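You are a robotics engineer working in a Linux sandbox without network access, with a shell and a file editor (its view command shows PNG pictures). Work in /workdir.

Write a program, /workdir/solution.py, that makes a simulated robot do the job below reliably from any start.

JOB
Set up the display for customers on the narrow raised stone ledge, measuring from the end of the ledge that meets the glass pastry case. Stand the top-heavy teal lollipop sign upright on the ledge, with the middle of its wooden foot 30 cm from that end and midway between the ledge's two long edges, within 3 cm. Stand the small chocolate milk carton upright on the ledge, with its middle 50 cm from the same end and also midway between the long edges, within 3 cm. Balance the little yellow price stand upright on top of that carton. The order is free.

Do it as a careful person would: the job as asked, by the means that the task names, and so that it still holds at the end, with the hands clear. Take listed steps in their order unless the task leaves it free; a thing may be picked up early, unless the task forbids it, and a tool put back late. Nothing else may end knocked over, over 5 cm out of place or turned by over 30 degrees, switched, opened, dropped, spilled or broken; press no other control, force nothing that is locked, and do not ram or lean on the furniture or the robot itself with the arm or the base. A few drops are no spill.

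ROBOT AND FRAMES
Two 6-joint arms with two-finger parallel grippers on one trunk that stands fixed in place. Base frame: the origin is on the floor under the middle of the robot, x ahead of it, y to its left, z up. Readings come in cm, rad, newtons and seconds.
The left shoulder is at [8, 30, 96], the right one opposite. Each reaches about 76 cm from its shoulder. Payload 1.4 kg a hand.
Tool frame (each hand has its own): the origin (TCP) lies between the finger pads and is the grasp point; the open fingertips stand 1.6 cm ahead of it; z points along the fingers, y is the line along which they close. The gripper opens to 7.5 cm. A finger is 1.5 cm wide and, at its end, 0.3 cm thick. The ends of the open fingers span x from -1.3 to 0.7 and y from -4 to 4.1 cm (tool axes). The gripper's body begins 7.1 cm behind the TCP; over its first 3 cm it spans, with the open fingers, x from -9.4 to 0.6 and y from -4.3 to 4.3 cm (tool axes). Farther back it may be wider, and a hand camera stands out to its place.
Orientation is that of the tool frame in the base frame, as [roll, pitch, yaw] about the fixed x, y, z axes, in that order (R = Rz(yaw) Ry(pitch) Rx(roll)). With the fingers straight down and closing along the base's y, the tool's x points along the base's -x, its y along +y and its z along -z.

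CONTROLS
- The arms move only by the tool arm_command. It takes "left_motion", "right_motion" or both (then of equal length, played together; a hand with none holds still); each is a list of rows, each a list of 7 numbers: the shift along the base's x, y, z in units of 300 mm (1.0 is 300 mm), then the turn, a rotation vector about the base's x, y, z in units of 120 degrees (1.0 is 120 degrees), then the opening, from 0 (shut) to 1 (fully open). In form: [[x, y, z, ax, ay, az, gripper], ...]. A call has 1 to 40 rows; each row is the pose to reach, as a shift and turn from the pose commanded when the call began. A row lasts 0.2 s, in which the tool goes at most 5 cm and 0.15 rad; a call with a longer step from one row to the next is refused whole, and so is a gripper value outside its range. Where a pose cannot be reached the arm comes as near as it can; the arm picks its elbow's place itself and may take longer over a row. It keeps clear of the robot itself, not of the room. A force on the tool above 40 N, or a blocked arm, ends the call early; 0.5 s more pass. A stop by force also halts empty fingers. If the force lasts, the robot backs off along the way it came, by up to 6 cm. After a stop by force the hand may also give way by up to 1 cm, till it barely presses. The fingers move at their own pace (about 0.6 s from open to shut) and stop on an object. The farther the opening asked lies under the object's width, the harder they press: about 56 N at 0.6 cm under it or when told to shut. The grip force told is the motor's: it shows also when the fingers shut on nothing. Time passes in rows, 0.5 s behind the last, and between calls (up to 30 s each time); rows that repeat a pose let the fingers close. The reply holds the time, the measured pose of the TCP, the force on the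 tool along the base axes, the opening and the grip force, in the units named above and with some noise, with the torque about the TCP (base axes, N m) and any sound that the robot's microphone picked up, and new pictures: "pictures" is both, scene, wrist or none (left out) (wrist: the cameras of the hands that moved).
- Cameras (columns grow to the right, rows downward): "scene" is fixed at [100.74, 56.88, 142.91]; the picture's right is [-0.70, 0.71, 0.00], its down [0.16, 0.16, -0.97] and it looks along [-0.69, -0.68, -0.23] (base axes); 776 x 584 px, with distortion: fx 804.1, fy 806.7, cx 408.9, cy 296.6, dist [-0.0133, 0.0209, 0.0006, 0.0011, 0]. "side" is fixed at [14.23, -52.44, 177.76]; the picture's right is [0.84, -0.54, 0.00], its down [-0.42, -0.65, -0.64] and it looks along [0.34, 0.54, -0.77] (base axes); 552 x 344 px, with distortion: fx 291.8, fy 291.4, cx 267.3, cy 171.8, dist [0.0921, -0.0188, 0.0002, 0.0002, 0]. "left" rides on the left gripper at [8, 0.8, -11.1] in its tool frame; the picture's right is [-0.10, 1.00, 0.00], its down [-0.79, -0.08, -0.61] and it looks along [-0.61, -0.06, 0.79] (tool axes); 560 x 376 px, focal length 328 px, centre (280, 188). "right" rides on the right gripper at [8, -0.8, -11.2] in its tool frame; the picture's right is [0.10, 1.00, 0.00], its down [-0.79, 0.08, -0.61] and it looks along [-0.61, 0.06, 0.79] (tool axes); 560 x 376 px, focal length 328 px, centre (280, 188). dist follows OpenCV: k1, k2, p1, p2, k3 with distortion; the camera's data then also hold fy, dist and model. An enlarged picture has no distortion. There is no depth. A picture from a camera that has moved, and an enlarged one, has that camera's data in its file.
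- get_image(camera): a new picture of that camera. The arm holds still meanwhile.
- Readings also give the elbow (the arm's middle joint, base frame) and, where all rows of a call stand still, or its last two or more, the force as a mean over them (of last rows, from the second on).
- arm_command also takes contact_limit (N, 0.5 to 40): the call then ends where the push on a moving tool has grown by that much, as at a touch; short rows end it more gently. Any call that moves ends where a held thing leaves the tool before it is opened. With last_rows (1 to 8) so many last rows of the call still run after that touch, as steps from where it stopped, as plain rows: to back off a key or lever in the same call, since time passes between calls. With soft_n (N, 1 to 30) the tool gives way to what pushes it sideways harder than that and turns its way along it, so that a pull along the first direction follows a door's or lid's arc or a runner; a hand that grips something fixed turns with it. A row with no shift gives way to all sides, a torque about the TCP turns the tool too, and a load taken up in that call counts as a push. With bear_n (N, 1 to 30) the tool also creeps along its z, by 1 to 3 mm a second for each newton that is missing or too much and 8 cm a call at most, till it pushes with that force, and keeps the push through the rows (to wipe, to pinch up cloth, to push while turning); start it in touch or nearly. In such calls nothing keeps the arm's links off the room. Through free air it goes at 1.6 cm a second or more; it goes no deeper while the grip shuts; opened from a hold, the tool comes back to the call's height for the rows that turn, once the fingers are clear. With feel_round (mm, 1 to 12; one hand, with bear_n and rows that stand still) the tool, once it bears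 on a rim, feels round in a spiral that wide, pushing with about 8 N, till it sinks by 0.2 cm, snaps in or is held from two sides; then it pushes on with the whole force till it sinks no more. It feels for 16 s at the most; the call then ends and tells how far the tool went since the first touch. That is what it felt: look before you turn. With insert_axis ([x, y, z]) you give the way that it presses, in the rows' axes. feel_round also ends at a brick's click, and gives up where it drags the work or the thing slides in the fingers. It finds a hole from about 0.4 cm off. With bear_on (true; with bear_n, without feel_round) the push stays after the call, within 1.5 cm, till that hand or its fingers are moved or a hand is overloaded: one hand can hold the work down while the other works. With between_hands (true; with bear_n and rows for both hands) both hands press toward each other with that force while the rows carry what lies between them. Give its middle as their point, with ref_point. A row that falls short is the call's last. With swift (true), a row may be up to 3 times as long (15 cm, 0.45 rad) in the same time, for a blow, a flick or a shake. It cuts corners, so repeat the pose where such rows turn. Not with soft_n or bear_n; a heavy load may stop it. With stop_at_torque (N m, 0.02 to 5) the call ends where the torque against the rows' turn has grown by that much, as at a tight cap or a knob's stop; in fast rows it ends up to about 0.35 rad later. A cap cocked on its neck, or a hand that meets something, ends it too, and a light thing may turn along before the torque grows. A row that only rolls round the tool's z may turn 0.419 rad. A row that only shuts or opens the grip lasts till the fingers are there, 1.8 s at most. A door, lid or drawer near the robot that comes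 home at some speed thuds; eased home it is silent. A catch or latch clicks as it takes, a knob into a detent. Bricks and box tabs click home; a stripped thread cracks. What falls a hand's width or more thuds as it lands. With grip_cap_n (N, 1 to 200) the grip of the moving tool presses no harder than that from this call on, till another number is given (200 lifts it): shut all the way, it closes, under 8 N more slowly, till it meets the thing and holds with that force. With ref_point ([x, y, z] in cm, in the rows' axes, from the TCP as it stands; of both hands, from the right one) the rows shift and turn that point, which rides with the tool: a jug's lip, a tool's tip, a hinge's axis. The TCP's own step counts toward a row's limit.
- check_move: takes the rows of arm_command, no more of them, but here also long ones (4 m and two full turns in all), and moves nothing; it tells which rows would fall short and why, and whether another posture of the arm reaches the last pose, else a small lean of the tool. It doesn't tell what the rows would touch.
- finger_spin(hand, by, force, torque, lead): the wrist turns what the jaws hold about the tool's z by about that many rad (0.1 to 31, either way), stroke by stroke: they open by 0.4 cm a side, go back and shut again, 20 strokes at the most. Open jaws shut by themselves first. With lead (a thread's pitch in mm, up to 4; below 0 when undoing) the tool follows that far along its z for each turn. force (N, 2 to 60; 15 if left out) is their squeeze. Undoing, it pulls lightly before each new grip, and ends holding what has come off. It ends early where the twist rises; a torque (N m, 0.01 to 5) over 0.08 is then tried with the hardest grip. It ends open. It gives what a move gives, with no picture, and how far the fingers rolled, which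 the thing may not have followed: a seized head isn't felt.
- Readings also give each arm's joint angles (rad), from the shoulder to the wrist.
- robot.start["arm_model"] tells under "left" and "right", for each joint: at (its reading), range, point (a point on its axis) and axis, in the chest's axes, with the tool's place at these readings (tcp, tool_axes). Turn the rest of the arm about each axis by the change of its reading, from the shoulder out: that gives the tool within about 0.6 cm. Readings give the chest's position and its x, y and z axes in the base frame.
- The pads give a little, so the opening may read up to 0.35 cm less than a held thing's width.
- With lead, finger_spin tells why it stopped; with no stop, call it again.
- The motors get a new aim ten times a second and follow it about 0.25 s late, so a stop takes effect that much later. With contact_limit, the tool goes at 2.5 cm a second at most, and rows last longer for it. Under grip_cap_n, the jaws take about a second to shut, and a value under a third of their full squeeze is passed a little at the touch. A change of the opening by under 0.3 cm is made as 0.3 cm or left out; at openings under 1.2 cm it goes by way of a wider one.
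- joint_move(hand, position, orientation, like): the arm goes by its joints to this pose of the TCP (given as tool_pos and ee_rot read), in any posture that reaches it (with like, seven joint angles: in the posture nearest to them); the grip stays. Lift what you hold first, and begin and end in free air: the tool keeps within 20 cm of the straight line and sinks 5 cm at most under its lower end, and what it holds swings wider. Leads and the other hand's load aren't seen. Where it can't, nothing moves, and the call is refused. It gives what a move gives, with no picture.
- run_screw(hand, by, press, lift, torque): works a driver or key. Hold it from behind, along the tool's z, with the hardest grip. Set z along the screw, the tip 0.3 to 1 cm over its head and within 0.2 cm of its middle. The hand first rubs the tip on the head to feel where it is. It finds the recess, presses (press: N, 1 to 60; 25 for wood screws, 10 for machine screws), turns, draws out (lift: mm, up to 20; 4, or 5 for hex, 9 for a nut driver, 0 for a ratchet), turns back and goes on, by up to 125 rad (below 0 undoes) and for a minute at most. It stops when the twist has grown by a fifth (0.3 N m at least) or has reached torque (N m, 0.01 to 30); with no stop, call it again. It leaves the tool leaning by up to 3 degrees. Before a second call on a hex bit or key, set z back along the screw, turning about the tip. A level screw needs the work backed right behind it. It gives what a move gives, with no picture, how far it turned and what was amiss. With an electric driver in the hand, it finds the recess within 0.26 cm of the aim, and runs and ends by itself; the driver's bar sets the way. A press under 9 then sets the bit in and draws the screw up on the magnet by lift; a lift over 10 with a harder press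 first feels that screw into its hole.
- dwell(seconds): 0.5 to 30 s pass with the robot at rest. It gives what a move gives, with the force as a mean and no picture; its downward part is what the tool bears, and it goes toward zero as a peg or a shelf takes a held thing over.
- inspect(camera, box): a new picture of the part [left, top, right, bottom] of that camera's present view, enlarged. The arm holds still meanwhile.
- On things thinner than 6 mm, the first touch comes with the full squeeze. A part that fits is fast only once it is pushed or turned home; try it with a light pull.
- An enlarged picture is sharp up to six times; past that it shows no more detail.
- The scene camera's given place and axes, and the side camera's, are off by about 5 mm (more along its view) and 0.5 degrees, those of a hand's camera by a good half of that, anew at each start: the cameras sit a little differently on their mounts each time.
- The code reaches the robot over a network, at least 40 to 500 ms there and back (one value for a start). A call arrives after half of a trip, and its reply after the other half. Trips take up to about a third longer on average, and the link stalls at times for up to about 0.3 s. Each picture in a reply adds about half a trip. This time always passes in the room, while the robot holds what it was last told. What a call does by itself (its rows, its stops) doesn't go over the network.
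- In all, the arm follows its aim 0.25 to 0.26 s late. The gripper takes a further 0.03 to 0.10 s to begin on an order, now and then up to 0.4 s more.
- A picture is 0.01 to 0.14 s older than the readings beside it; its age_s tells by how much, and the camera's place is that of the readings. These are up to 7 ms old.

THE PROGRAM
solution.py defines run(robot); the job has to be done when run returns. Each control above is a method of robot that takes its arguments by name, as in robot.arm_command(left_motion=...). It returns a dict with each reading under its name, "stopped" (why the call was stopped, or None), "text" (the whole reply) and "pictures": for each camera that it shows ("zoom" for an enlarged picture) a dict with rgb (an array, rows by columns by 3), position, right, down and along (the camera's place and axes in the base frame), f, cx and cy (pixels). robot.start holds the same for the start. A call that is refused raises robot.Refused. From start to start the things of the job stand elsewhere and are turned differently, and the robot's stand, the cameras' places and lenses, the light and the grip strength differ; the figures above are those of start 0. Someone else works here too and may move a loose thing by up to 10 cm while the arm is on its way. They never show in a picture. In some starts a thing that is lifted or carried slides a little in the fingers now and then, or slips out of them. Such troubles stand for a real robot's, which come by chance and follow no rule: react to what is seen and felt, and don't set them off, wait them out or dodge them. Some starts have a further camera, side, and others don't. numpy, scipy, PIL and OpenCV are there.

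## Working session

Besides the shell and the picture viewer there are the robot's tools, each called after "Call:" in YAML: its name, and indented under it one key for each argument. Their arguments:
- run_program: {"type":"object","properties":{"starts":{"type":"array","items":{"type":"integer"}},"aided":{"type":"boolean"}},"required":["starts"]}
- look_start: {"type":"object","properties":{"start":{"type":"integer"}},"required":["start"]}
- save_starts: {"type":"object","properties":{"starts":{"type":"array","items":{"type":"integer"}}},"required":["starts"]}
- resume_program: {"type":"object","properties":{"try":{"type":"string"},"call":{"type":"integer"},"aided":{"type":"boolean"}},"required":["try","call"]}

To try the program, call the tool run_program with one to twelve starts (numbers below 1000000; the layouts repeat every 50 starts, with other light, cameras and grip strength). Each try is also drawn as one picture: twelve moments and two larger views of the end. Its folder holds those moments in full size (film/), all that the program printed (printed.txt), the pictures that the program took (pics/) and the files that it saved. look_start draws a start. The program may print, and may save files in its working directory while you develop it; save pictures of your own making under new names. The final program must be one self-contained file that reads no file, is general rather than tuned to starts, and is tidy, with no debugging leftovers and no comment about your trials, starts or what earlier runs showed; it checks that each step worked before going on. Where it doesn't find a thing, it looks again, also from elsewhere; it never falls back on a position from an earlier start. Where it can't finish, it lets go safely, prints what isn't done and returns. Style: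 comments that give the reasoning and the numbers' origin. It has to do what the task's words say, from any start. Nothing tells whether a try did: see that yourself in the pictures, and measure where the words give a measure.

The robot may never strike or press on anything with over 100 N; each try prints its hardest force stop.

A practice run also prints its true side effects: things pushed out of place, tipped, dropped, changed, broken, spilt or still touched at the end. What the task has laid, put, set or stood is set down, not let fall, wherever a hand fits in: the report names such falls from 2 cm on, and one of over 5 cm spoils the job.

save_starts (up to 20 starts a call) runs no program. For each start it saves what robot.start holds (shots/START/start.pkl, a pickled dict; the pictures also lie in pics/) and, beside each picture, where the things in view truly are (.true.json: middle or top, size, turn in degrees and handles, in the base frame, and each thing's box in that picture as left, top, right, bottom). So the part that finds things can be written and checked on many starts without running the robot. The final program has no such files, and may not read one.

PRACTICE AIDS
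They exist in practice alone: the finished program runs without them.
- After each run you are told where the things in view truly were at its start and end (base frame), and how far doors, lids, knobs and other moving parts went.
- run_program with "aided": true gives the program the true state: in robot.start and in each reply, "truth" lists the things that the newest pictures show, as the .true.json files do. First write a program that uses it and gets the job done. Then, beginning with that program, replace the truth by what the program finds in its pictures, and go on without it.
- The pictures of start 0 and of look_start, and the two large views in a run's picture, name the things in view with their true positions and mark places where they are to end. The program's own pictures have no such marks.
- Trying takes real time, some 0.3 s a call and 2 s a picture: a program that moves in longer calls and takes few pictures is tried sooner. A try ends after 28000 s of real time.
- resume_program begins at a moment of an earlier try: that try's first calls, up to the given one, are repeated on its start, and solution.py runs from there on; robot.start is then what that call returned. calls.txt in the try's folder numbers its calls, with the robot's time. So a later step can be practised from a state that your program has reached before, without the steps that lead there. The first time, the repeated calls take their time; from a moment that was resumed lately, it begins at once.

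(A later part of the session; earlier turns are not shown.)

```bash
cd /workdir/dev; cat src/50_job.py src/95_dev.py; cat ed.py; cat lib.py vv.py
```

```text
# ----------------------------------------------------------------------------
# The job
# ----------------------------------------------------------------------------
class Job:
    # Where along y each hand looks at the ledge from, and with which heading (degrees). A view takes in
    # about 55 cm of it. If something is not found, the next round looks from elsewhere.
    SURVEYS = [{"right": [(-48, 0), (-18, 0)], "left": [(11, 0), (36, 0)]},
               {"right": [(-40, -15), (-26, 20), (-4, 25)], "left": [(4, -25), (24, -20), (46, 10)]},
               {"right": [(-54, -10), (-34, 0), (-22, -15)], "left": [(22, 15), (32, 25), (38, -12)]}]

    def __init__(self, robot):
        self.robot = robot
        self.hands = {name: Hand(robot, name) for name in ("right", "left")}
        self.arms = {name: hand.arm for name, hand in self.hands.items()}
        self.scene = None
        self.lost = True        # whether the scene has to be surveyed
        self.checked = set()    # (hand, kind) of the close looks since a thing was last touched

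    def obstacles(self):
        return self.scene.ledge.boxes() + all_boxes(self.scene.things.values()) if self.scene else []

    def look(self, hand):
        return hand.look(self.scene.things.values() if self.scene else ())

    def park(self, hand):
        if np.linalg.norm(hand.place - hand.arm.park[0]) > 3:
            hand.go(free_route(hand.arm, hand.pose, hand.arm.park, hand.opening, self.obstacles()))

    def travel(self, hand, pose):
        for other in self.hands.values():
            if other is not hand:
                self.park(other)
        hand.go(free_route(hand.arm, hand.pose, pose, hand.opening, self.obstacles()))

    def raise_hands(self):
        """The hands start below the ledge: draw them back from its overhang, then go up."""
        for hand in self.hands.values():
            x, y, z = hand.place
            hand.go([(np.array([min(x, 26), y, z]), hand.axes),
                     (np.array([min(x, 26), y, max(z, 100)]), tool_axes(0, np.radians(80))), hand.arm.park])

    # ---- Looking ----

    def survey(self):
        """Find the ledge and the three things, with the fingers shut so that they hide less."""
        views = []
        for stations in self.SURVEYS:
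            for name, hand in self.hands.items():
                self.park(hand)
                hand.opening = 0.0
                for y, heading in stations[name]:
                    self.travel(hand, (np.array([29.0, y, 114.0]), tool_axes(np.radians(heading), np.radians(50))))
                    views.append(self.look(hand))
            ledge = self.scene.ledge if self.scene else find_ledge(views)
            if ledge:
                scene = Scene(ledge, {})
                for kind in STYLES:     # the largest first, as they may hide the smaller
                    thing = locate_anywhere(views, scene, kind)
                    scene = scene.with_thing(thing) if thing else scene
                if len(scene.things) == len(STYLES):
                    self.scene, self.lost, self.checked = scene, False, set()
                    return
        raise Stuck("not found standing on the ledge: " + ", ".join(kind for kind in STYLES if kind not in scene.things)
                    if ledge else "the ledge was not found")

    def examine(self, hand, kind, heading):
        """Measure a thing from close by, from another side if need be."""
        tried = []
        while len(tried) < 4:
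            cost, pose = view_pose(hand, self.scene, kind, heading, tried)
            if np.isinf(cost):
                break
            hand.opening = FULL_OPENING
            self.travel(hand, pose)
            view, before = self.look(hand), self.scene.things[kind]
            thing = locate(view, self.scene, kind)
            if kind == "stand":         # its card is too small for the plain picture
                sharp = hand.enlarge(view, (thing or before).place + STYLES[kind].middle * UP, 7.0)
                thing = locate(sharp, self.scene.with_thing(thing or before), kind, reach=2.0)
            tried.append(pose)
            if thing:
                # A thing seen far aside, or a card seen nearly edge-on, only tells where to look next.
                self.scene.things[kind] = standing(self.scene, thing)
                facing = kind != "stand" or abs(unit(thing.place - view.place) @ thing.axes[:, 1]) > 0.3
                if facing and np.linalg.norm(thing.place - before.place) < 4:
                    self.anchor(hand, view, thing)
                    self.checked.add((hand.name, kind))
                    return
        raise Upset(f"the {kind} is not where it was")

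    def anchor(self, hand, view, thing):
        """Each arm's readings are off in their own way, so both go by the ledge: by its top and its near edge."""
        ledge = self.scene.ledge
        shift = standing(self.scene, thing).place - thing.place
        near = find_near_edge([view], ledge.top - shift[2], ledge.near - 4, ledge.near + 4)
        shift[0] = ledge.near - (near or ledge.near)
        self.scene.things[thing.kind] = Thing(thing.kind, thing.place + shift, thing.axes)
        hand.offset = hand.offset + shift
        hand.read(hand.reply)

    def check(self, kind):
        """Examine a thing with the hand that gets the better view of it."""
        def cost(hand):
            return view_pose(hand, self.scene, kind, 0.0)[0] + np.linalg.norm(hand.place - self.scene.things[kind].place) / 20
        self.examine(min(self.hands.values(), key=cost), kind, 0.0)

    # ---- Moving a thing ----

    def approach(self, hand, plan):
        """Bring the open fingers round the thing; False if a last look shows that it has been moved."""
        style, thing = STYLES[plan.kind], self.scene.things[plan.kind]
        start = backed_off(plan.pick, style.back, style.rise)
        hand.opening = plan.opening
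        self.travel(hand, start)
        hand.settle(start, 0.25)
        seen = locate(self.look(hand), self.scene, plan.kind)
        # From here the stand's card is nearly edge-on: it may not show at all, and its distance never does well.
        edge_on = plan.kind == "stand"
        if seen:
            along, across, _ = spin(-heading_of(plan.pick)) @ (seen.place - thing.place)
            if abs(across) > 1.3 or abs(along) > (4.5 if edge_on else 2.0):
                self.scene.things[plan.kind] = standing(self.scene, seen)
                return False
        elif not edge_on:
            return False
        hand.go([plan.pick], 1.0)
        hand.settle(plan.pick, 0.12)
        return True

    def grip(self, hand, plan):
        """Close on the thing, slowly over the last centimetre; False if the width is not the thing's."""
        hand.aim = hand.read_place, hand.read_axes
        hand.jaws(min(plan.width + 1.2, plan.opening), grip_cap_n=STYLES[plan.kind].force)
        hand.jaws(0.0, rows=6)
        return holds(hand, plan)

    def load_slid(self, hand, plan):
        """Look how the load sits in the fingers, and tell whether that has changed."""
        expected = plan.held.carried(plan.pick, hand.pose)
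        view = hand.look(self.scene.others(plan.kind) + [expected])
        if plan.kind == "stand":        # it is edge-on to the camera, and rights itself on being set down
            return False
        grip = hand.place, hand.seen_axes
        expected = plan.held.carried(plan.pick, grip)
        seen = fit_held(view, self.scene.ledge, expected, grip)
        # The fit is good to about 0.7 cm and 4 degrees, so less than that is not taken for a slide.
        slid = seen and (np.linalg.norm(seen.place - expected.place) > 0.9 or seen.axes[:, 2] @ expected.axes[:, 2] < np.cos(0.09))
        if slid:
            plan.held = seen.carried(grip, plan.pick)
        return bool(slid)

    def carry(self, hand, plan, goal):
        """Take the load at the plan's height to over `goal` and set it down there; False if it finds no support."""
        for _ in range(3):
            put = upright_pose(hand.arm, self.scene, plan, goal)
            over = put[0] + plan.way[1][0] - np.r_[plan.put[0][:2], goal[1][0][2]], put[1]
            hand.go([(np.r_[hand.place[:2], over[0][2]], hand.axes), over], 1.5)
            if not self.load_slid(hand, plan):
                break
        hover = put[0] + 1.8 * UP, put[1]
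        hand.go([hover], 0.6)
        hand.settle(hover, 0.2)
        if not holds(hand, plan):
            raise Upset("it left the fingers")
        return hand.lower_until_touch(put[0][2])

    def let_go(self, hand, plan):
        """Open and back straight out, also if a stop cuts that short once."""
        style = STYLES[plan.kind]
        clear = backed_off(hand.pose, style.back, style.rise)
        for _ in range(2):
            with suppress(Upset):
                hand.release(plan.opening)
                return hand.go([clear], 1.0)
        raise Stuck(f"the {hand.name} hand does not come free")

    def transfer(self, plan):
        hand, kind = self.hands[plan.hand], plan.kind
        self.checked = set()
        if not self.approach(hand, plan):
            return
        source = self.scene.things[kind], plan.pick
        unloaded = hand.arm.bias, hand.doubt
        try:
            if self.grip(hand, plan):
                hand.doubt = hand.doubt + Hand.SAG * (kind != "stand")
                hand.go([plan.way[0]], 0.8)
                hand.settle(plan.way[0], 0.4)
                self.load_slid(hand, plan)
                if not self.carry(hand, plan, (plan.result, plan.put)):
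                    print(f"Nothing is under the {kind}; taking it back.")
                    self.carry(hand, plan, source)
                self.scene.things[kind] = standing(self.scene, plan.held.carried(plan.pick, hand.pose))
        except Upset as upset:
            print(f"While moving the {kind}: {upset}.")
            self.scene.things[kind] = standing(self.scene, plan.held.carried(plan.pick, hand.pose))
            if holds(hand, plan):
                hand.lower_until_touch(self.scene.ledge.top + plan.pick[0][2] - plan.held.place[2])
        finally:
            self.let_go(hand, plan)
            hand.arm.bias, hand.doubt = unloaded
            hand.read(hand.reply)
        self.examine(hand, kind, heading_of(hand.pose))

    # ---- The whole ----

    def step(self):
        """Do the next look or move; True once fresh looks have shown everything in its place."""
        if self.lost:
            self.survey()
            for kind in ("carton", "stand", "sign"):
                self.check(kind)
        if not self.scene.open_steps():
            unchecked = [kind for kind in reversed(STYLES) if all(kind != seen for _, seen in self.checked)]
            for kind in unchecked:
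                self.check(kind)
            return not self.scene.open_steps()
        plan = next_transfer(self.arms, self.scene)
        if plan is None:
            raise Stuck("there is no safe grip for the next step")
        # The hand that works measures for itself what stands near either end of the way, and the thing last.
        looks = {other.kind: 0.0 for other in self.scene.others(plan.kind)
                 if min(np.linalg.norm((other.place - place)[:2]) for place, _ in (plan.pick, plan.put)) < 12}
        looks[plan.kind] = heading_of(plan.pick)
        if all((plan.hand, kind) in self.checked for kind in looks):
            self.transfer(plan)
        else:
            for kind, heading in looks.items():
                if (plan.hand, kind) not in self.checked or kind == plan.kind:
                    self.examine(self.hands[plan.hand], kind, heading)
        return False

    def work(self):
        self.raise_hands()
        upsets = 0
        for _ in range(30):     # an undisturbed job takes about eight
            try:
                if self.step():
                    return
            except (Upset, self.robot.Refused) as upset:
                print(f"Looking again: {upset}.")
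                self.lost, upsets = True, upsets + 1
                if upsets > 3:
                    break
        raise Stuck("too many attempts failed")


def holds(hand, plan):
    """Whether the fingers stand as far apart as the thing is wide. The stand may be held by its foot, too."""
    return 0.03 < hand.width < 1.5 if plan.kind == "stand" else abs(hand.width - plan.width) < 0.5


def run(robot):
    job = Job(robot)
    try:
        job.work()
        print("The sign, the carton and the price stand are in place.")
    except (Stuck, Upset, robot.Refused) as trouble:
        steps = job.scene.open_steps() if job.scene else list(STYLES)
        print(f"Stopped, since {trouble}. Not done: {', '.join(steps) or 'the last check'}.")
    for hand in job.hands.values():
        try:
            job.park(hand)
        except (Upset, robot.Refused) as trouble:
            print(f"Not parked: {trouble}.")


# ======== development diagnostics (not part of the final program) ========
import pickle, time, traceback
LOG, TR = [], {}
NAMES = {'sign': 'lollipop sign', 'carton': 'chocolate milk carton', 'stand': 'price stand'}
TAG = ['']
def _t(k):
    t = TR.get(NAMES[k])
    return t and Thing(k, t['centre'][:2] + [t['centre'][2] - {'sign': 12.45, 'carton': 4.25, 'stand': 1.6}[k]], spin(np.radians(t['yaw'])))
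def _s(k):
    t = TR.get(NAMES[k]); return f"{t['centre']} y{t['yaw']:.0f} t{t['tilt']}".replace(', ', ',') if t else ''
def _f(v): return '(' + ','.join(f'{x:.1f}' for x in v) + ')'
def _e(th):
    t = _t(th.kind); return f"{_f(th.place - t.place)}{np.degrees(wrap(th.yaw - t.yaw, np.pi)):.0f}" if t else _f(th.place)
def P(*a): print(*a, file=OUT, flush=True)
OUT = open('dev.txt', 'w')
def _note(r):
    for t in r.get('truth', []): TR[t['name']] = t
def wrapm(cls, name):
    def deco(f):
        old = getattr(cls, name); setattr(cls, name, lambda *a, **k: f(old, *a, **k)); return f
    return deco
@wrapm(Hand, 'view_of')
def _(old, h, pic, axes):
    v = old(h, pic, axes)
    if axes is getattr(h, 'seen_axes', None):
        LOG.append(dict(tag=TAG[0] + ' zoom' * (pic['f'] > 340), hand=h.name, pic=pic, place=h.place, axes=axes, read_place=h.read_place, read_axes=h.read_axes, joints=h.joints, width=h.width,
                        truth=dict(TR), clock=h.reply['clock'], vplace=v.place, vaxes=v.axes, white=np.mean(h.whites, 0) if h.whites else None, scene=pickle.loads(pickle.dumps(
                            JOB[0].scene and (vars(JOB[0].scene.ledge), {k: (t.place, t.axes) for k, t in JOB[0].scene.things.items()})))))
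    return v
JOB = []; EDGE = [None]; _edge = find_near_edge
def find_near_edge(*a): EDGE[0] = _edge(*a); return EDGE[0]
@wrapm(Job, 'work')
def _(old, j): JOB.append(j); _note(j.robot.start); return old(j)
@wrapm(Job, 'survey')
def _(old, j):
    TAG[0] = 'survey'; n = len(LOG); old(j); l = TR.get("customers' ledge"); L = j.scene.ledge
    P('survey', len(LOG) - n, _f([L.near - l['top'][0] + 7, L.end - l['top'][1] + 95]) if l else vars(L), *[_e(t) for t in j.scene.things.values()])
@wrapm(Job, 'examine')
def _(old, j, h, k, hd):
    TAG[0] = k + ' look'; n = len(LOG); old(j, h, k, hd); l = TR.get("customers' ledge")
    P(f'  look#{n}-{len(LOG)-1} {k[:2]} {h.name[0]}', _e(j.scene.things[k]), 'off', _f(h.offset), 'noedge' * (EDGE[0] is None), _s(k))
@wrapm(Job, 'transfer')
def _(old, j, p):
    aside = np.linalg.norm(p.result.place - j.scene.goal(p.kind)) > .5
    P(f"{p.kind}{'*' * int(aside)} {p.hand[0]} c{p.cost:.1f} w{p.width} az{np.degrees(heading_of(p.pick)):.0f}>{np.degrees(heading_of(p.put)):.0f} dip{np.degrees(-np.arcsin(p.pick[1][2, 2])):.0f} up{p.way[0][0][2] - p.pick[0][2]:.1f} t{j.hands[p.hand].reply['clock']:.0f}")
    old(j, p)
FIT = [None]; _fit = fit_held
def fit_held(*a): FIT[0] = _fit(*a); return FIT[0]
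_locate = locate
def locate(view, scene, kind, reach=12.0):
    r = _locate(view, scene, kind, reach)
    if TAG[0] == kind + ' pre':
        P(f'  pre#{len(LOG)-1}', r and _f(spin(-heading_of((0, LOG[-1]['axes']))) @ (r.place - scene.things[kind].place)), _s(kind))
    elif r is None or np.linalg.norm(r.place - scene.things[kind].place) > 2.5: P(f'    #{len(LOG)-1} {TAG[0]}: {kind}', r and _f(r.place - scene.things[kind].place), r and _e(r))
    return r
@wrapm(Job, 'approach')
def _(old, j, h, p):
    TAG[0] = p.kind + ' pre'; r = old(j, h, p)
    if not r: P('  APPROACH ABANDONED')
    return r
@wrapm(Job, 'grip')
def _(old, j, h, p):
    r = old(j, h, p); P('  grip', h.width, h.reply[h.name + '_grip_force'], r); return r
@wrapm(Job, 'load_slid')
def _(old, j, h, p):
    TAG[0] = p.kind + ' held'; b = p.held; r = old(j, h, p); t = p.held.carried(p.pick, h.pose)
    P(f'  held#{len(LOG)-1} w{h.width}', _s(p.kind), _e(t), '' if b is p.held else f"SLID {_f(p.held.place - b.place)} tilt {np.degrees(np.arccos(t.axes[2, 2])):.0f}", 'lead', _f(h.lead), 'NOFIT' * (p.kind != 'stand' and FIT[0] is None)); return r
@wrapm(Hand, 'lower_until_touch')
def _(old, h, z):
    zs = []; sh = h.shift
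    def shift(v, s): sh(v, s); zs.append(round(float(h.place[2] - z), 2))
    h.shift = shift
    try: r = old(h, z)
    finally: del h.shift
    P('  down', *zs, r, h.width, 'lead', _f(h.lead), _f(np.degrees(turn_vector(h.aim[1] @ h.read_axes.T)))); return r
_run = run
class Spy:
    def __init__(s, r): s.r, s.start, s.Refused = r, r.start, r.Refused
    def __getattr__(s, n):
        def call(**k): r = getattr(s.r, n)(**k); _note(r); return r
        return call
def run(robot):
    robot = Spy(robot)
    t0 = time.process_time()
    try: _run(robot)
    except Exception: print(traceback.format_exc()[-600:])
    finally:
        P('clock', max(h.reply['clock'] for h in JOB[0].hands.values()), 'cpu', round(time.process_time() - t0)); pickle.dump(LOG, open('log.pkl', 'wb'))
import os; os.chdir('/workdir/dev/src')
def sub(f,*pairs):
    s=open(f).read()
    for a,b in pairs:
        assert a in s,(f,a); s=s.replace(a,b)
    open(f,'w').write(s)
def cut(f,a,b,new):
    s=open(f).read(); i=s.index(a); j=s.index(b,i) if b else len(s); open(f,'w').write(s[:i]+new+s[j:])
import pickle,sys,glob,time,re
from geo import load,truth
from mont import mont
for f in ('10_base','20_see','25_find','30_plan','40_hand'): exec(compile(open(f'/workdir/dev/src/{f}.py').read(),f,'exec'))
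np.set_printoptions(suppress=True,linewidth=200,precision=2)
NAMES = {'sign': 'lollipop sign', 'carton': 'chocolate milk carton', 'stand': 'price stand'}
def rawview(e):
    p=e['pic']; A=np.column_stack([p[k] for k in('right','down','along')]); A=Rotation.from_matrix(A).as_matrix(); pos=np.array(p['position'])
    v=View(p,pos,A)
    for P in hand_outline(e['width']): v.cover(v.depth,e['place']+P@e['axes'].T)
    return v
def tthing(e,k):
    t=e['truth'][NAMES[k]]; h={'sign':12.45,'carton':4.25,'stand':1.6}[k]
    return Thing(k,np.array(t['centre'])-[0,0,h] if t['tilt'] else t['centre'][:2]+[t['foot_top_z'][0]],spin(np.radians(t['yaw']))),t['tilt']
def ledge_of(e): l=e['truth']["customers' ledge"]['top']; return Ledge(l[0]-7,l[1]-95,104.5)
def correct(e,v,c): C=turn(c); v.axes=C@v.axes; v.place=e['place']+C@(v.place-e['place'])
def level(e,v,prior=np.zeros(3),sd=0.06):
    correct(e,v,prior); c,cov=level_by_edges(v,np.eye(3)*sd**2); correct(e,v,c)
    return turn_vector(turn(c)@turn(prior)),cov
def draw(v,th,col=(255,0,255)):
    im=v.rgb.copy()
    if th is None: return im
    for p in v.project(outline(v,th)[1]): cv2.circle(im,tuple(np.clip(np.round(p*16),-1e6,1e6).astype(int)),8,col,-1,cv2.LINE_AA,4)
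    if hasattr(th,'dbg'):
        for p,ok in zip(*th.dbg): cv2.circle(im,tuple(np.round(p*16).astype(int)),10,(0,255,0) if ok else (255,0,0),-1,cv2.LINE_AA,4)
    return im
def crop(v,im,th,half):
    c=th.place+UP*{'sign':7,'carton':4.2,'stand':1.6}[th.kind]; p=v.project(c); w=half*v.focal/v.local(c)[2]
    M=np.array([[-150/w,0,150+p[0]*150/w],[0,-150/w,150+p[1]*150/w]]); return cv2.warpAffine(im,M,(300,300),flags=cv2.INTER_CUBIC)[...,::-1]
def logs(pat='00[567]_*'):
    for f in sorted(glob.glob(f'/workdir/runs/{pat}/log.pkl')):
        L=pickle.load(open(f,'rb')); W={h:np.median([rawview(e).white() for e in L if e['hand']==h and e['tag']=='survey'],0) for h in('left','right')}
        yield f.split('/')[-2],L,W
PAL=dict(teal=(0,255,255),green=(0,255,0),card=(255,255,0),ochre=(0,80,255),wood=(255,0,0),orange=(255,0,255))
def cmap(v): return np.clip(sum(v.scores[k][...,None]*np.array(c) for k,c in PAL.items()),0,255).astype(np.uint8)
def get(run,i):
    r,L,W=next(logs('00[567]_start%s'%run if isinstance(run,int) else run)); e=L[i]
    if 'zoom' in e['tag']: c,_=level(L[i-1],rawview(L[i-1])); v=rawview(e); correct(e,v,c)
    else: v=rawview(e); level(e,v)
    v.classify(W[e['hand']]); return e,v
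class Fake:
    start=load(0)
    def set(s,e):
        h=e['hand']; q=np.insert(e['joints'],2,0); s.r={h+'_tool_pos':e.get('read_place',e['place']),h+'_ee_rot':Rotation.from_matrix(e.get('read_axes',e['axes'])).as_euler('xyz'),h+'_joint angles':q,h+'_width':e['width'],'pictures':{h:e['pic'],'zoom':e['pic']}}
    def get_image(s,camera): return s.r
    def inspect(s,camera,box): return s.r
def fakehands():
    F=Fake(); return F,{h:Hand(F,h) for h in('left','right')}
def LL(run): return pickle.load(open(glob.glob(f'/workdir/runs/{run}/log.pkl')[-1],'rb'))
def nview(L,i):
    e=L[i]; v=View(e['pic'],e['vplace'],e['vaxes'])
    for P in hand_outline(e['width']): v.cover(v.depth,e['place']+P@e['axes'].T)
    w=e['white'] if e['white'] is not None else v.white(); v.classify(w); return v
def nscene(e): return Scene(Ledge(**e['scene'][0]),{k:Thing(k,*p) for k,p in e['scene'][1].items()})
def upr(im): return np.ascontiguousarray(im[::-1,::-1,::-1])
from lib import *
L=LL(sys.argv[1]); idx=eval(sys.argv[2]); ims=[];lab=[]
for i in idx: v=nview(L,i); ims.append(upr(v.rgb)); lab.append(f"{i} {L[i]['tag']} {L[i]['hand'][0]}")
if len(sys.argv)>3:
    for i in idx: ims.append(upr(cmap(nview(L,i)))); lab.append('')
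c=min(len(idx),4); w=min(560,1880//c); mont(ims,'m1.png',c,w,w*376//560,lab)
```

```bash
cd /workdir; cat solution.py; ls runs; cd dev; python3 vv.py 011_start103 '[9,10,11]'; cat ../runs/011_start103/dev.txt
```

```text
import numpy as np
def run(robot):
    print(robot.start.get('text','')[:900])
    rows=[[0,0,z/30,0,0,0,0] for z in (1.4,2.8)]+[[4.3*s/30,-27*s/30,2.8/30,0,0,0,0] for s in np.linspace(0,1,20)[1:]]
    print(robot.check_move(right_motion=rows)['text'][:900])
    r=robot.arm_command(right_motion=rows); print(r['stopped'],r['text'][:1200])
002_start1
003_start0
004_start1
004_start10
004_start3
004_start8
005_start4
005_start9
006_start0
006_start1
006_start12
006_start14
006_start2
006_start3
007_start50
007_start53
007_start55
007_start56
007_start57
007_start58
008_start100
008_start101
009_start100
009_start101
010_start100
010_start101
011_start100
011_start101
011_start102
011_start103
survey 4 (-0.2,-0.1) (-0.3,0.2,0.0)-1 (-0.7,0.5,0.0)-0 (-0.8,1.1,0.0)1
  look#4-4 ca l (-0.3,0.5,0.0)-2 off (0.5,0.0,-0.2)  [43.7,10.0,108.7] y-127 t0
  look#5-6 st r (-0.3,0.2,0.0)1 off (1.1,0.0,-0.7)  [45.5,2.6,106.1] y-175 t0
  look#7-7 si r (0.0,-0.6,0.0)-0 off (0.8,0.0,-0.6)  [48.4,-9.9,116.9] y-90 t0
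sign r c0.1 w1.0 az-0>-0 dip11 up2.5 t34
  pre#8 (-0.9,0.2,-0.3) [48.4,-9.9,116.9] y-90 t0
  grip 0.93 37.4 True
  held#9 w0.93 [48.3,-10.2,119.7] y-90 t0 (0.5,-0.3,0.3)-1 SLID (0.4,0.1,0.6) tilt 6 lead (-0.0,0.1,1.3) 
  held#10 w0.93 [46.6,-23.9,119.7] y-91 t6 (-1.6,-0.0,0.2)0 SLID (-1.0,-0.2,-0.1) tilt 2 lead (0.1,0.1,0.8) 
  held#11 w0.93 [47.7,-23.6,118.6] y-91 t8 (-2.1,-0.4,0.2)1  lead (0.4,0.2,1.5) 
  down 1.55 1.35 1.02 0.61 0.51 0.46 0.47 True 0.93 lead (0.2,0.1,0.9) (-0.0,-1.7,0.3)
  look#12-12 si r (-0.1,-0.5,0.0)0 off (0.9,0.0,-0.4)  [46.9,-23.5,116.9] y-90 t0
  look#13-13 ca r (-0.3,-0.6,0.0)-1 off (1.0,0.0,-0.8)  [43.7,10.0,108.7] y-127 t0
  look#14-15 st r (-0.3,-0.1,0.0)0 off (0.9,0.0,-0.8)  [45.5,2.6,106.1] y-175 t0
carton* r c0.2 w4.0 az52>10 dip31 up2.5 t90
  pre#16 (0.1,0.1,-0.2) [43.7,10.0,108.7] y-127 t0
  grip 4.0 11.5 True
  held#17 w4.0 [43.8,10.1,112.0] y-127 t0 (-0.3,-0.7,-0.7)-1  lead (0.4,0.6,1.2) 
  held#18 w4.0 [43.9,10.5,111.9] y-168 t2 (-0.3,-0.7,-0.5)-1  lead (0.2,0.1,1.0) 
  down 1.59 1.2 0.82 0.52 0.16 -0.21 -0.35 -0.37 -0.38 True 4.0 lead (0.5,0.1,1.7) (2.7,-1.6,-0.1)
  look#19-19 ca r (-0.2,-0.4,0.0)8 off (0.7,0.0,-0.6)  [43.8,10.1,108.7] y-170 t0
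  look#20-21 st r (-0.3,-0.0,0.0)0 off (1.0,0.0,-0.8)  [45.5,2.6,106.1] y-175 t0
  look#22-22 ca r (-0.2,-0.2,0.0)8 off (0.8,0.0,-0.6)  [43.8,10.1,108.7] y-170 t0
carton r c0.0 w4.0 az18>20 dip31 up5.2 t145
  pre#23 (-0.4,-0.1,0.0) [43.8,10.1,108.7] y-170 t0
  grip 4.11 11.2 True
  held#24 w4.11 [43.5,10.1,114.7] y-166 t1 (0.1,-0.5,-0.1)4  lead (0.2,0.5,0.9) 
  held#25 w4.11 [46.0,-3.2,113.8] y-165 t2 (-0.3,-0.5,-0.5)4  lead (0.3,0.2,1.5) 
  down 1.28 0.91 0.6 0.27 -0.12 -0.41 -0.58 -0.61 -0.63 -0.63 True 4.11 lead (0.3,0.2,1.1) (0.5,-1.5,-0.2)
  look#26-26 ca r (-0.2,-0.7,0.0)1 off (0.8,0.0,-0.7)  [46.3,-3.4,108.7] y-163 t0
  look#27-28 st r (-0.3,0.1,0.0)1 off (0.9,0.0,-0.8)  [45.5,2.6,106.1] y-175 t0
stand r c1.8 w0.2 az-4>10 dip14 up11.0 t195
  pre#29 (-0.7,-0.1,-0.3) [45.5,2.6,106.1] y-175 t0
  grip 0.11 55.8 True
  held#30 w0.11 [45.3,2.6,117.0] y176 t1 (-0.0,-0.0,-0.2)-0  lead (-0.1,-0.0,0.5) 
  held#31 w0.11 [46.2,-3.8,116.7] y-170 t2 (-0.1,-0.1,-0.2)-1  lead (-0.2,-0.2,1.1) 
  down 1.63 1.2 0.8 0.51 0.29 -0.06 -0.2 -0.18 -0.18 True 0.11 lead (-0.3,-0.3,0.7) (0.5,-0.4,0.1)
  look#32-33 st r (-0.1,-0.2,0.0)1 off (0.9,0.0,-0.5)  [46.3,-4.0,114.6] y-170 t0
  look#34-34 ca r (-0.1,-0.4,0.0)-0 off (0.8,0.0,-0.6)  [46.3,-3.4,108.7] y-163 t0
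  look#35-35 si r (-0.1,-0.5,0.0)-0 off (0.9,0.0,-0.6)  [46.9,-23.5,116.9] y-90 t0
clock 244.1 cpu 32
```

Call:
resume_program:
  try: "011_start102"
  call: 71

```text
start 102: the program ran to its end; ended at 114 s after 2 calls; force stops 0; side effects: choc is still touched; picture: runs/012_start102/film.png
truly, at the start (base frame, cm): lollipop sign middle [50.1, -20.0, 116.9], turned -90.0 degrees; customers' ledge top [51.2, 36.2, 104.5], turned -90.0 degrees; chocolate milk carton middle [47.0, 18.7, 108.7], turned 38.0 degrees; price stand middle [50.2, -0.2, 106.1], turned 179.0 degrees; sandwich press plug middle [57.3, 43.0, 97.5], turned 90.0 degrees; tumbler middle [65.0, 21.0, 94.6], turned -90.0 degrees; steel milk jug middle [65.5, 9.5, 95.5], turned 0.0 degrees
truly, at the end (base frame, cm): lollipop sign middle [51.3, -28.1, 117.0], turned -90.0 degrees; customers' ledge top [51.2, 36.2, 104.5], turned -90.0 degrees; chocolate milk carton middle [46.6, 18.6, 112.1], turned 38.0 degrees; price stand middle [50.2, -0.2, 106.1], turned 179.0 degrees; steel milk jug middle [65.5, 9.5, 95.5], turned 0.0 degrees; tumbler middle [65.0, 21.0, 94.6], turned -90.0 degrees; sandwich press plug middle [57.3, 43.0, 97.5], turned 90.0 degrees; sugar pourer middle [63.5, -1.5, 96.7], turned -90.0 degrees
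taken
right hand would fall short: row 2 (row 2: the arm is stretched; short by 0.8 cm and 0.0 rad; another posture of the arm reaches the last pose)
None clock: 113.8
left_tool_pos: [24.71, 32.46, 113.87]
left_ee_rot: [-3.122, 0.775, -3.086]
left_force: [-0.1, 1.7, 2.4]
left_moment: [0.04, -0.05, 0.01]
left_width: 7.5
left_grip_force: 0.1
left_joint angles: [-0.22, -0.627, 0.0, 1.71, 1.293, 1.438, -0.119]
left_elbow: [-7.21, 27.08, 117.41]
right_tool_pos: [46.49, 18.83, 118.34]
right_ee_rot: [2.97, 1.304, -2.649]
right_force: [-1.8, -0.7, -2.1]
right_moment: [0.06, -0.06, 0.02]
right_width: 3.99
right_grip_force: 11.8
right_joint angles: [0.937, 0.852, 0.0, 0.297, 0.695, 1.827, 0.117]
right_elbow: [18.9, -12.41, 113.41]
right hand out of reach, approached as far as the arm can: row 2 (row 2: the arm is stretched; short by 0.9 cm and 0.0 rad)
right joints allow a turn about the tool's z of: [0.175, -0.175]
chest position: [0.0, -0.02, 95.99]
chest axes: [[1.0, 0.0, 0.0], [0.0, 1.0, 0.0], [0.0, 0.0, 1.0]]
```

View /workdir/dev/m1.png

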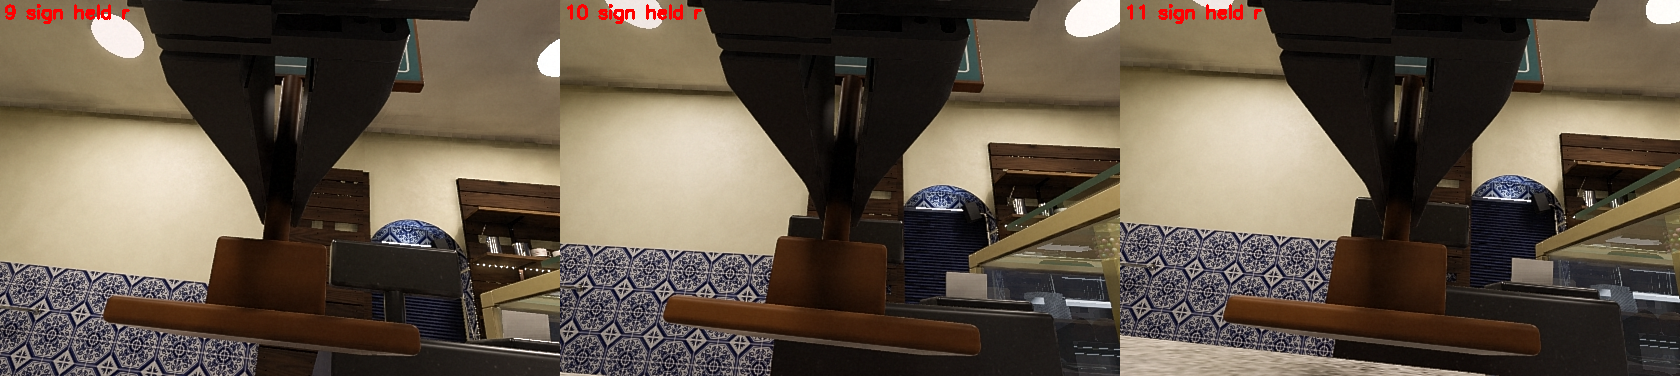

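```bash
cd /workdir/dev; cat t15.py; for r in 011_start100 011_start101 011_start102; do echo == $r; cat ../runs/$r/dev.txt | cut -c1-170; done
```

```text
from lib import *
# held fits on logged pictures
ims=[];lab=[]
for run,i in eval(sys.argv[1]):
    L=LL(run); e=L[i]; v=nview(L,i); k=e['tag'].split()[0]; S=nscene(e); t=S.things[k]
    j=max(j for j in range(i) if L[j]['tag']==k+' pre'); A=L[j]['axes']; hd=np.arctan2(A[1,2],A[0,2]); h=L[j]['place'][2]-t.place[2]-{'sign':0,'carton':3}[k]
    pick=(t.place+h*UP,A); g=(e['place'],e['axes']); ex=t.carried(pick,g); r=fit_held(v,S.ledge,ex,g); T=e['truth'][NAMES[k]]
    print(run,i,r and ((r.place-ex.place).round(1),np.degrees(np.arccos(r.axes[2,2])).round(),(r.place+r.axes[:,2]*{'sign':12.45,'carton':4.25}[k]-T['centre']).round(1)),T['tilt'])
    ims.append(upr(draw(v,r))); lab.append(f'{run} {i}')
mont(ims,'m1.png',min(4,len(ims)),470,316,lab)
== 011_start100
survey 4 (0.5,-0.2) (0.2,-0.1,0.0)-0 (-0.2,0.3,0.0)-1 (0.9,0.3,0.0)-1
  look#4-4 ca l (0.4,0.4,0.0)2 off (0.8,0.0,-0.1)  [51.3,14.8,108.7] y113 t0
  look#5-6 st l (1.1,0.6,0.0)1 off (0.9,0.0,-0.3)  [51.1,0.5,106.1] y92 t0
  look#7-7 si r (0.6,0.0,0.0)-0 off (0.8,0.0,-0.4)  [50.0,-18.2,116.9] y-90 t0
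sign r c0.1 w1.0 az-0>-0 dip11 up2.5 t42
  pre#8 (-0.5,-0.2,0.7) [50.0,-18.2,116.9] y-90 t0
  grip 0.83 41.8 True
  held#9 w0.83 [50.2,-18.0,120.0] y-90 t1 (0.1,-0.3,0.5)0 SLID (-0.4,-0.1,0.8) tilt 2 lead (-0.2,-0.1,1.7) 
  held#10 w0.83 [51.5,-28.8,118.8] y-90 t3 (-0.1,-0.1,0.5)0  lead (0.1,-0.1,1.8) 
  down 1.39 1.15 0.86 0.61 0.57 0.53 0.56 True 0.83 lead (0.2,-0.1,0.8) (-0.2,-1.0,-0.1)
  look#11-11 si r (0.6,-0.0,-0.0)0 off (0.7,0.0,-0.3)  [51.7,-28.7,117.0] y-90 t0
  look#12-13 st l (1.1,0.5,0.0)1 off (1.0,0.0,-0.2)  [51.1,0.5,106.1] y92 t0
stand* l c7.0 w0.2 az-57>-40 dip37 up2.5 t118
  pre#14 (-0.0,0.2,-0.0) [51.1,0.5,106.1] y92 t0
  grip 0.16 9.5 True
  held#15 w0.16 [51.5,0.1,109.0] y123 t1 (0.7,1.0,-0.2)0  lead (0.2,-0.2,-1.0) 
  held#16 w0.16 [52.1,-0.1,107.7] y139 t1 (0.3,1.1,-0.2)0  lead (-0.1,-0.0,0.1) 
  down 1.51 1.27 0.86 0.62 0.29 0.28 0.29 0.29 True 0.16 lead (-0.1,0.1,-0.5) (0.3,0.4,-0.3)
  look#17-18 st l (0.7,0.8,0.0)-0 off (1.0,0.0,-0.1)  [51.8,-0.1,106.1] y140 t0
  look#19-19 ca l (0.9,0.4,0.0)6 off (1.0,0.0,0.2) noedge [51.3,14.8,108.7] y113 t0
carton l c1.0 w4.0 az-61>-40 dip31 up5.2 t190
  pre#20 (0.0,-0.2,-0.0) [51.3,14.8,108.7] y113 t0
  grip 4.06 10.2 True
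  held#21 w4.0 [48.7,15.0,111.6] y119 t3 (0.9,0.1,0.1)1 SLID (0.3,-0.3,-2.3) tilt 3 lead (-0.1,-0.3,2.0) 
  held#22 w4.0 [47.8,-6.4,113.2] y136 t3 (1.0,0.6,0.7)1  lead (-0.0,-3.1,2.0) 
  down 0.72 0.7 0.66 1.22 True 4.0 lead (2.4,-5.3,0.8) (-2.5,-1.4,4.1)
    #23 carton look: carton (-2.2,4.0,0.3) (0.6,0.4,0.3)1
  look#23-24 ca l (0.6,0.3,0.0)1 off (0.8,0.0,0.0)  [48.9,-5.4,108.7] y138 t0
  look#25-26 st l (1.0,0.9,0.0)-1 off (0.8,0.0,0.0)  [51.8,-0.1,106.1] y140 t0
  look#27-27 ca l (0.6,0.4,0.0)0 off (0.8,0.0,0.0)  [48.9,-5.4,108.7] y138 t0
carton l c0.1 w4.0 az-42>-40 dip24 up2.5 t251
  pre#28 (0.2,0.1,0.1) [48.9,-5.4,108.7] y138 t0
  grip 4.0 11.3 True
  held#29 w4.0 [48.8,-5.4,111.3] y138 t1 (0.6,0.5,-0.2)0  lead (0.6,-0.4,1.0) 
  held#30 w4.0 [51.4,-9.5,111.4] y139 t0 (0.5,0.3,-0.2)0  lead (0.4,-0.3,1.1) 
  down 1.72 1.35 0.93 0.73 0.42 0.37 0.41 0.37 True 4.0 lead (0.1,-0.2,1.8) (-2.2,-2.8,-0.6)
  look#31-31 ca l (0.6,0.3,0.0)-0 off (0.8,0.0,-0.0)  [51.3,-9.5,108.7] y140 t0
  look#32-33 st l (0.8,1.1,0.0)-0 off (0.8,0.0,-0.2)  [51.8,-0.1,106.1] y140 t0
stand l c0.9 w0.2 az-30>-40 dip14 up11.0 t306
  pre#34 (2.0,0.0,0.2) [51.8,-0.1,106.1] y140 t0
  grip 0.16 9.4 True
  held#35 w0.16 [51.9,0.2,117.2] y149 t0 (0.7,0.9,-0.1)1  lead (0.0,-0.2,0.0) 
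  held#36 w0.16 [51.4,-9.8,117.3] y141 t1 (0.7,0.8,-0.1)-0  lead (-0.1,-0.4,-0.2) 
  down 1.93 1.44 1.0 0.66 0.43 0.18 0.13 0.1 0.08 True 0.16 lead (-0.4,-0.1,0.6) (0.2,-0.2,-0.2)
    #40 stand look: stand (-1.9,1.8,0.4) (0.1,1.7,0.0)-0
  look#37-42 st l (0.8,1.3,0.0)-1 off (0.8,0.0,-0.1) noedge [51.2,-10.1,114.6] y140 t0
  look#43-43 ca l (0.7,0.4,0.0)2 off (1.1,0.0,-0.1)  [51.3,-9.5,108.7] y140 t0
  look#44-44 si r (0.6,-0.1,-0.0)0 off (0.7,0.0,-0.3)  [51.7,-28.7,117.0] y-90 t0
clock 378.9 cpu 61
== 011_start101
survey 4 (0.4,0.4) (-0.7,-0.4,0.0)1 (-1.8,0.3,0.0)8 (-7.0,1.4,0.0)-12
  look#4-4 ca l (0.3,-0.5,0.0)1 off (1.7,0.0,-0.3)  [55.9,22.6,108.7] y8 t0
    #5 stand look: stand (7.2,-2.2,0.2) (0.2,-0.8,0.2)1
  look#5-8 st l (0.8,-1.3,0.0)1 off (1.5,0.0,0.1)  [58.8,17.2,106.1] y21 t0
  look#9-9 si l (0.2,-0.4,0.0)0 off (1.5,0.0,-0.5) noedge [60.9,-0.3,116.9] y-90 t0
  look#10-10 si r (0.7,0.4,0.0)-0 off (-0.3,0.0,0.0)  [60.9,-0.3,116.9] y-90 t0
sign r c5.0 w1.0 az-0>-0 dip17 up2.5 t44
  pre#11 (-0.7,-0.4,0.5) [60.9,-0.3,116.9] y-90 t0
  grip 0.8 41.2 True
  held#12 w0.8 [61.1,0.8,118.4] y-90 t2 (0.1,-0.5,0.6)-1 SLID (-0.6,0.1,0.8) tilt 2 lead (-0.3,0.0,2.5) 
  held#13 w0.8 [56.3,-18.2,119.2] y-91 t2 (0.1,0.2,0.4)-0  lead (-0.2,-0.2,2.4) 
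  down 1.28 0.95 0.75 0.51 0.48 0.46 0.46 True 0.74 lead (-0.3,-0.1,2.0) (1.2,-2.5,-0.3)
  look#14-14 si r (0.5,0.1,0.0)-0 off (-0.3,0.0,0.2)  [56.2,-18.2,116.9] y-92 t0
  look#15-16 st l (0.7,-1.1,0.0)1 off (1.6,0.0,-0.2)  [58.8,17.2,106.1] y21 t0
  look#17-17 ca l (0.3,-0.3,0.0)0 off (1.7,0.0,-0.4)  [55.9,22.6,108.7] y8 t0
carton l c0.1 w4.0 az8>0 dip24 up5.2 t95
  pre#18 (-0.0,-0.1,-0.1) [55.9,22.6,108.7] y8 t0
  grip 4.0 11.6 True
    #19 carton look: carton (0.0,0.8,-9.1) (0.6,-0.0,-0.5)-1
  look#19-20 ca l (0.4,-0.4,0.0)0 off (1.9,0.0,-0.2)  [56.4,22.9,108.7] y12 t0
  look#21-22 st l (0.5,-0.9,0.0)1 off (1.8,0.0,-0.2)  [58.8,17.2,106.1] y21 t0
  look#23-23 ca l (0.4,-0.3,0.0)0 off (2.0,0.0,-0.1)  [56.4,22.9,108.7] y12 t0
carton l c0.1 w4.0 az12>0 dip24 up5.2 t134
  pre#24 (0.2,0.2,0.1) [56.4,22.9,108.7] y12 t0
  grip 4.0 11.3 True
  held#25 w4.0 [56.4,23.1,113.4] y12 t1 (0.3,-0.3,0.3)1  lead (-0.1,0.1,1.9) 
  held#26 w4.0 [56.4,2.0,114.1] y-1 t1 (0.3,-0.2,0.4)1  lead (-0.2,-0.1,1.3) 
  down 1.74 1.21 0.97 0.62 0.58 0.56 0.55 True 4.0 lead (-0.4,0.1,2.1) (-1.3,-2.1,0.2)
  look#27-27 ca l (0.3,0.1,0.0)0 off (1.8,0.0,-0.4)  [56.5,1.9,108.7] y0 t0
  look#28-29 st l (0.7,-0.9,0.0)1 off (1.8,0.0,-0.2)  [58.8,17.2,106.1] y21 t0
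stand l c0.9 w0.2 az12>0 dip14 up11.0 t190
  pre#30 (1.8,-0.7,0.2) [58.8,17.2,106.1] y21 t0
  grip 0.16 9.4 True
  held#31 w0.16 [58.8,17.1,117.0] y11 t0 (0.6,-0.7,0.2)1  lead (-0.1,-0.1,-0.3) 
  held#32 w0.16 [56.4,2.8,116.7] y0 t1 (0.4,-0.8,0.3)0  lead (-0.1,-0.1,-0.2) 
  down 1.84 1.51 1.15 0.74 0.49 0.47 0.53 0.46 True 0.16 lead (-0.4,0.1,0.3) (0.1,-0.2,0.3)
  look#33-34 st l (0.4,-0.4,0.0)0 off (1.8,0.0,-0.5) noedge [56.3,2.7,114.6] y-1 t0
  look#35-35 ca l (0.4,-0.2,0.0)-0 off (1.6,0.0,-0.4)  [56.5,1.9,108.7] y0 t0
  look#36-36 si r (0.5,0.3,0.0)0 off (-0.2,0.0,0.1)  [56.2,-18.2,116.9] y-92 t0
clock 249.2 cpu 21
== 011_start102
survey 4 (-0.3,0.4) (-0.2,0.5,0.0)3 (-0.2,0.7,0.0)4 (0.5,1.2,0.0)0
  look#4-4 ca l (-0.3,0.3,0.0)-1 off (-0.1,0.0,0.4)  [47.0,18.7,108.7] y38 t0
  look#5-6 st l (-0.2,0.7,0.0)-0 off (-0.1,0.0,0.2)  [50.2,-0.2,106.1] y179 t0
  look#7-7 si r (-0.2,0.1,0.0)0 off (0.2,0.0,0.0)  [50.1,-20.0,116.9] y-90 t0
sign r c0.1 w1.0 az0>0 dip11 up2.5 t38
  pre#8 (-0.4,-0.3,0.2) [50.1,-20.0,116.9] y-90 t0
  grip 0.93 38.6 True
  held#9 w0.93 [50.3,-19.5,120.1] y-90 t0 (-0.2,-0.4,-0.4)-0  lead (0.0,-0.2,1.1) 
  held#10 w0.93 [51.3,-28.4,119.6] y-90 t2 (-0.5,-0.0,-0.4)-0  lead (0.0,-0.0,1.3) 
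  down 1.49 1.16 0.98 0.68 0.52 0.08 -0.2 -0.45 -0.44 -0.42 -0.41 True 0.93 lead (0.1,-0.0,0.4) (0.1,-1.2,-0.2)
  look#11-11 si r (-0.2,-0.1,-0.0)0 off (0.2,0.0,0.1)  [51.3,-28.1,117.0] y-90 t0
  look#12-13 st r (-0.3,0.4,0.0)-0 off (0.2,0.0,-0.4)  [50.2,-0.2,106.1] y179 t0
  look#14-14 ca r (-0.3,-0.3,0.0)-0 off (-0.1,0.0,-0.5)  [47.0,18.7,108.7] y38 t0
carton r c0.1 w4.0 az38>40 dip17 up5.2 t93
  pre#15 (-0.1,-0.2,-0.0) [47.0,18.7,108.7] y38 t0
  grip 3.99 10.9 True
  held#16 w3.99 [46.9,19.0,108.8] y38 t1 (-0.3,-1.0,0.0)-1 SLID (-0.1,-0.1,-2.8) tilt 1 lead (-0.4,-0.0,3.4) 
  held#17 w3.99 [46.7,18.6,112.2] y38 t1 (-0.2,-0.7,-0.1)-1  lead (4.5,-26.5,5.2) 
  down 1.78 1.59 1.15 0.76 0.3 -0.06 -0.32 -0.55 -0.59 -0.59 -0.59 True 3.99 lead (4.6,-26.8,5.9) (1.4,-4.6,2.7)
    #18 carton look: carton None None
    #19 carton look: carton None None
    #20 carton look: carton None None
    #21 carton look: carton (-3.5,18.4,0.5) (-1.1,-5.4,0.6)-29
survey 4 (-0.3,0.4) (-0.6,-0.0,-0.0)1 (-0.2,0.5,0.0)3 (-0.3,0.9,0.0)1
  look#26-26 ca l (-0.2,0.1,0.0)-0 off (-0.1,0.0,0.3)  [48.6,15.5,108.7] y71 t0
  look#27-28 st l (-0.7,0.7,0.0)-0 off (0.0,0.0,-0.1)  [54.5,-8.4,106.1] y-139 t0
  look#29-29 si r (-0.2,-0.1,-0.0)0 off (0.2,0.0,0.0)  [51.3,-28.1,117.0] y-90 t0
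  look#30-31 st r (-0.9,0.1,0.0)-0 off (0.1,0.0,-0.2)  [54.5,-8.4,106.1] y-139 t0
stand* r c3.0 w0.2 az21>-20 dip20 up2.5 t211
  pre#32 (-0.1,-0.3,-0.0) [54.5,-8.4,106.1] y-139 t0
  grip 0.16 9.6 True
  held#33 w0.16 [54.2,-8.1,109.3] y-158 t1 (-0.5,-0.2,-0.3)-1  lead (-0.1,-0.0,0.4) 
  held#34 w0.16 [51.1,-17.5,108.9] y161 t0 (-0.3,0.1,-0.5)-1  lead (0.0,0.0,0.7) 
  down 1.61 1.26 0.94 0.65 0.23 -0.25 -0.45 -0.54 -0.59 -0.58 True 0.16 lead (-0.1,-0.1,-0.5) (-0.3,1.5,-0.1)
  look#35-36 st r (-0.1,0.2,0.0)1 off (0.1,0.0,-0.2)  [51.5,-17.2,106.1] y160 t0
  look#37-38 st l (-0.1,0.6,0.0)0 off (0.0,0.0,-0.1) noedge [51.5,-17.2,106.1] y160 t0
  look#39-39 ca l (-0.1,0.2,0.0)0 off (-0.3,0.0,0.5)  [48.6,15.5,108.7] y71 t0
carton l c1.6 w6.0 az-19>-20 dip24 up2.5 t272
  pre#40 (0.4,-0.0,0.1) [48.6,15.5,108.7] y71 t0
  grip 6.0 11.4 True
  held#41 w6.0 [48.7,15.8,111.6] y71 t1 (-0.1,-0.1,-0.1)-0  lead (0.6,-0.1,1.3) 
  held#42 w6.0 [51.5,-8.1,110.8] y70 t3 (-0.4,-0.0,0.2)-1  lead (0.5,-0.2,1.5) 
  down 1.57 1.16 0.49 0.33 0.24 0.28 0.24 True 6.0 lead (0.4,0.1,1.6) (-1.2,-1.5,0.4)
  look#43-43 ca l (0.5,0.2,0.0)-3 off (0.5,0.0,0.1)  [51.5,-8.7,108.7] y70 t0
  look#44-44 si r (-0.2,-0.1,-0.0)0 off (0.2,0.0,0.1)  [51.3,-28.1,117.0] y-90 t0
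  look#45-45 ca r (-0.3,-0.6,0.0)-1 off (-0.0,0.0,-0.3)  [51.5,-8.7,108.7] y70 t0
  look#46-47 st r (-0.1,0.3,0.0)1 off (0.1,0.0,-0.3)  [51.5,-17.2,106.1] y160 t0
stand r c4.2 w0.2 az1>0 dip14 up11.0 t335
  pre#48 (-0.1,0.2,-0.1) [51.5,-17.2,106.1] y160 t0
  grip 0.16 9.4 True
  held#49 w0.16 [51.8,-16.8,117.2] y-178 t0 (-0.4,-0.1,-0.3)-1  lead (-0.1,-0.0,0.4) 
  held#50 w0.16 [51.7,-9.5,117.2] y-179 t0 (-0.5,0.0,-0.3)-1  lead (-0.1,0.1,0.6) 
  down 1.15 0.8 0.31 -0.1 -0.2 -0.16 -0.19 True 0.16 lead (-0.4,-0.1,0.2) (0.1,-0.0,-0.3)
  look#51-52 st r (-0.1,0.2,0.0)0 off (0.4,0.0,-0.2)  [52.1,-9.0,114.6] y-180 t0
  look#53-53 ca r (-0.3,-0.3,0.0)-1 off (0.2,0.0,-0.3)  [51.5,-8.7,108.7] y70 t0
  look#54-54 si r (-0.2,0.0,-0.0)0 off (0.3,0.0,0.1)  [51.3,-28.1,117.0] y-90 t0
clock 383.5 cpu 36
```

```bash
cd /workdir/runs; sed -n 62,76p 011_start102/calls.txt | cut -c1-260; ls 011_start102; cat 011_start10[0-2]/printed.txt | cut -c1-250
```

```text
62 96.9 s arm_command
63 97.1 s get_image
64 100.0 s arm_command
65 101.4 s arm_command
66 102.3 s arm_command
67 105.3 s arm_command
68 108.2 s arm_command
69 110.8 s arm_command
70 112.2 s arm_command
71 112.4 s get_image
72 113.8 s arm_command
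73 114.0 s get_image
74 123.0 s arm_command
75 124.7 s arm_command
76 125.8 s arm_command
calls.txt
dev.txt
film
film.png
log.pkl
pics
printed.txt
solution.py
The sign, the carton and the price stand are in place.
While moving the carton: the left arm stopped in row 3 (left hand): the held thing left the tool; the commanded pose is now the measured one.
The sign, the carton and the price stand are in place.
Looking again: the carton is not where it was.
The sign, the carton and the price stand are in place.
```

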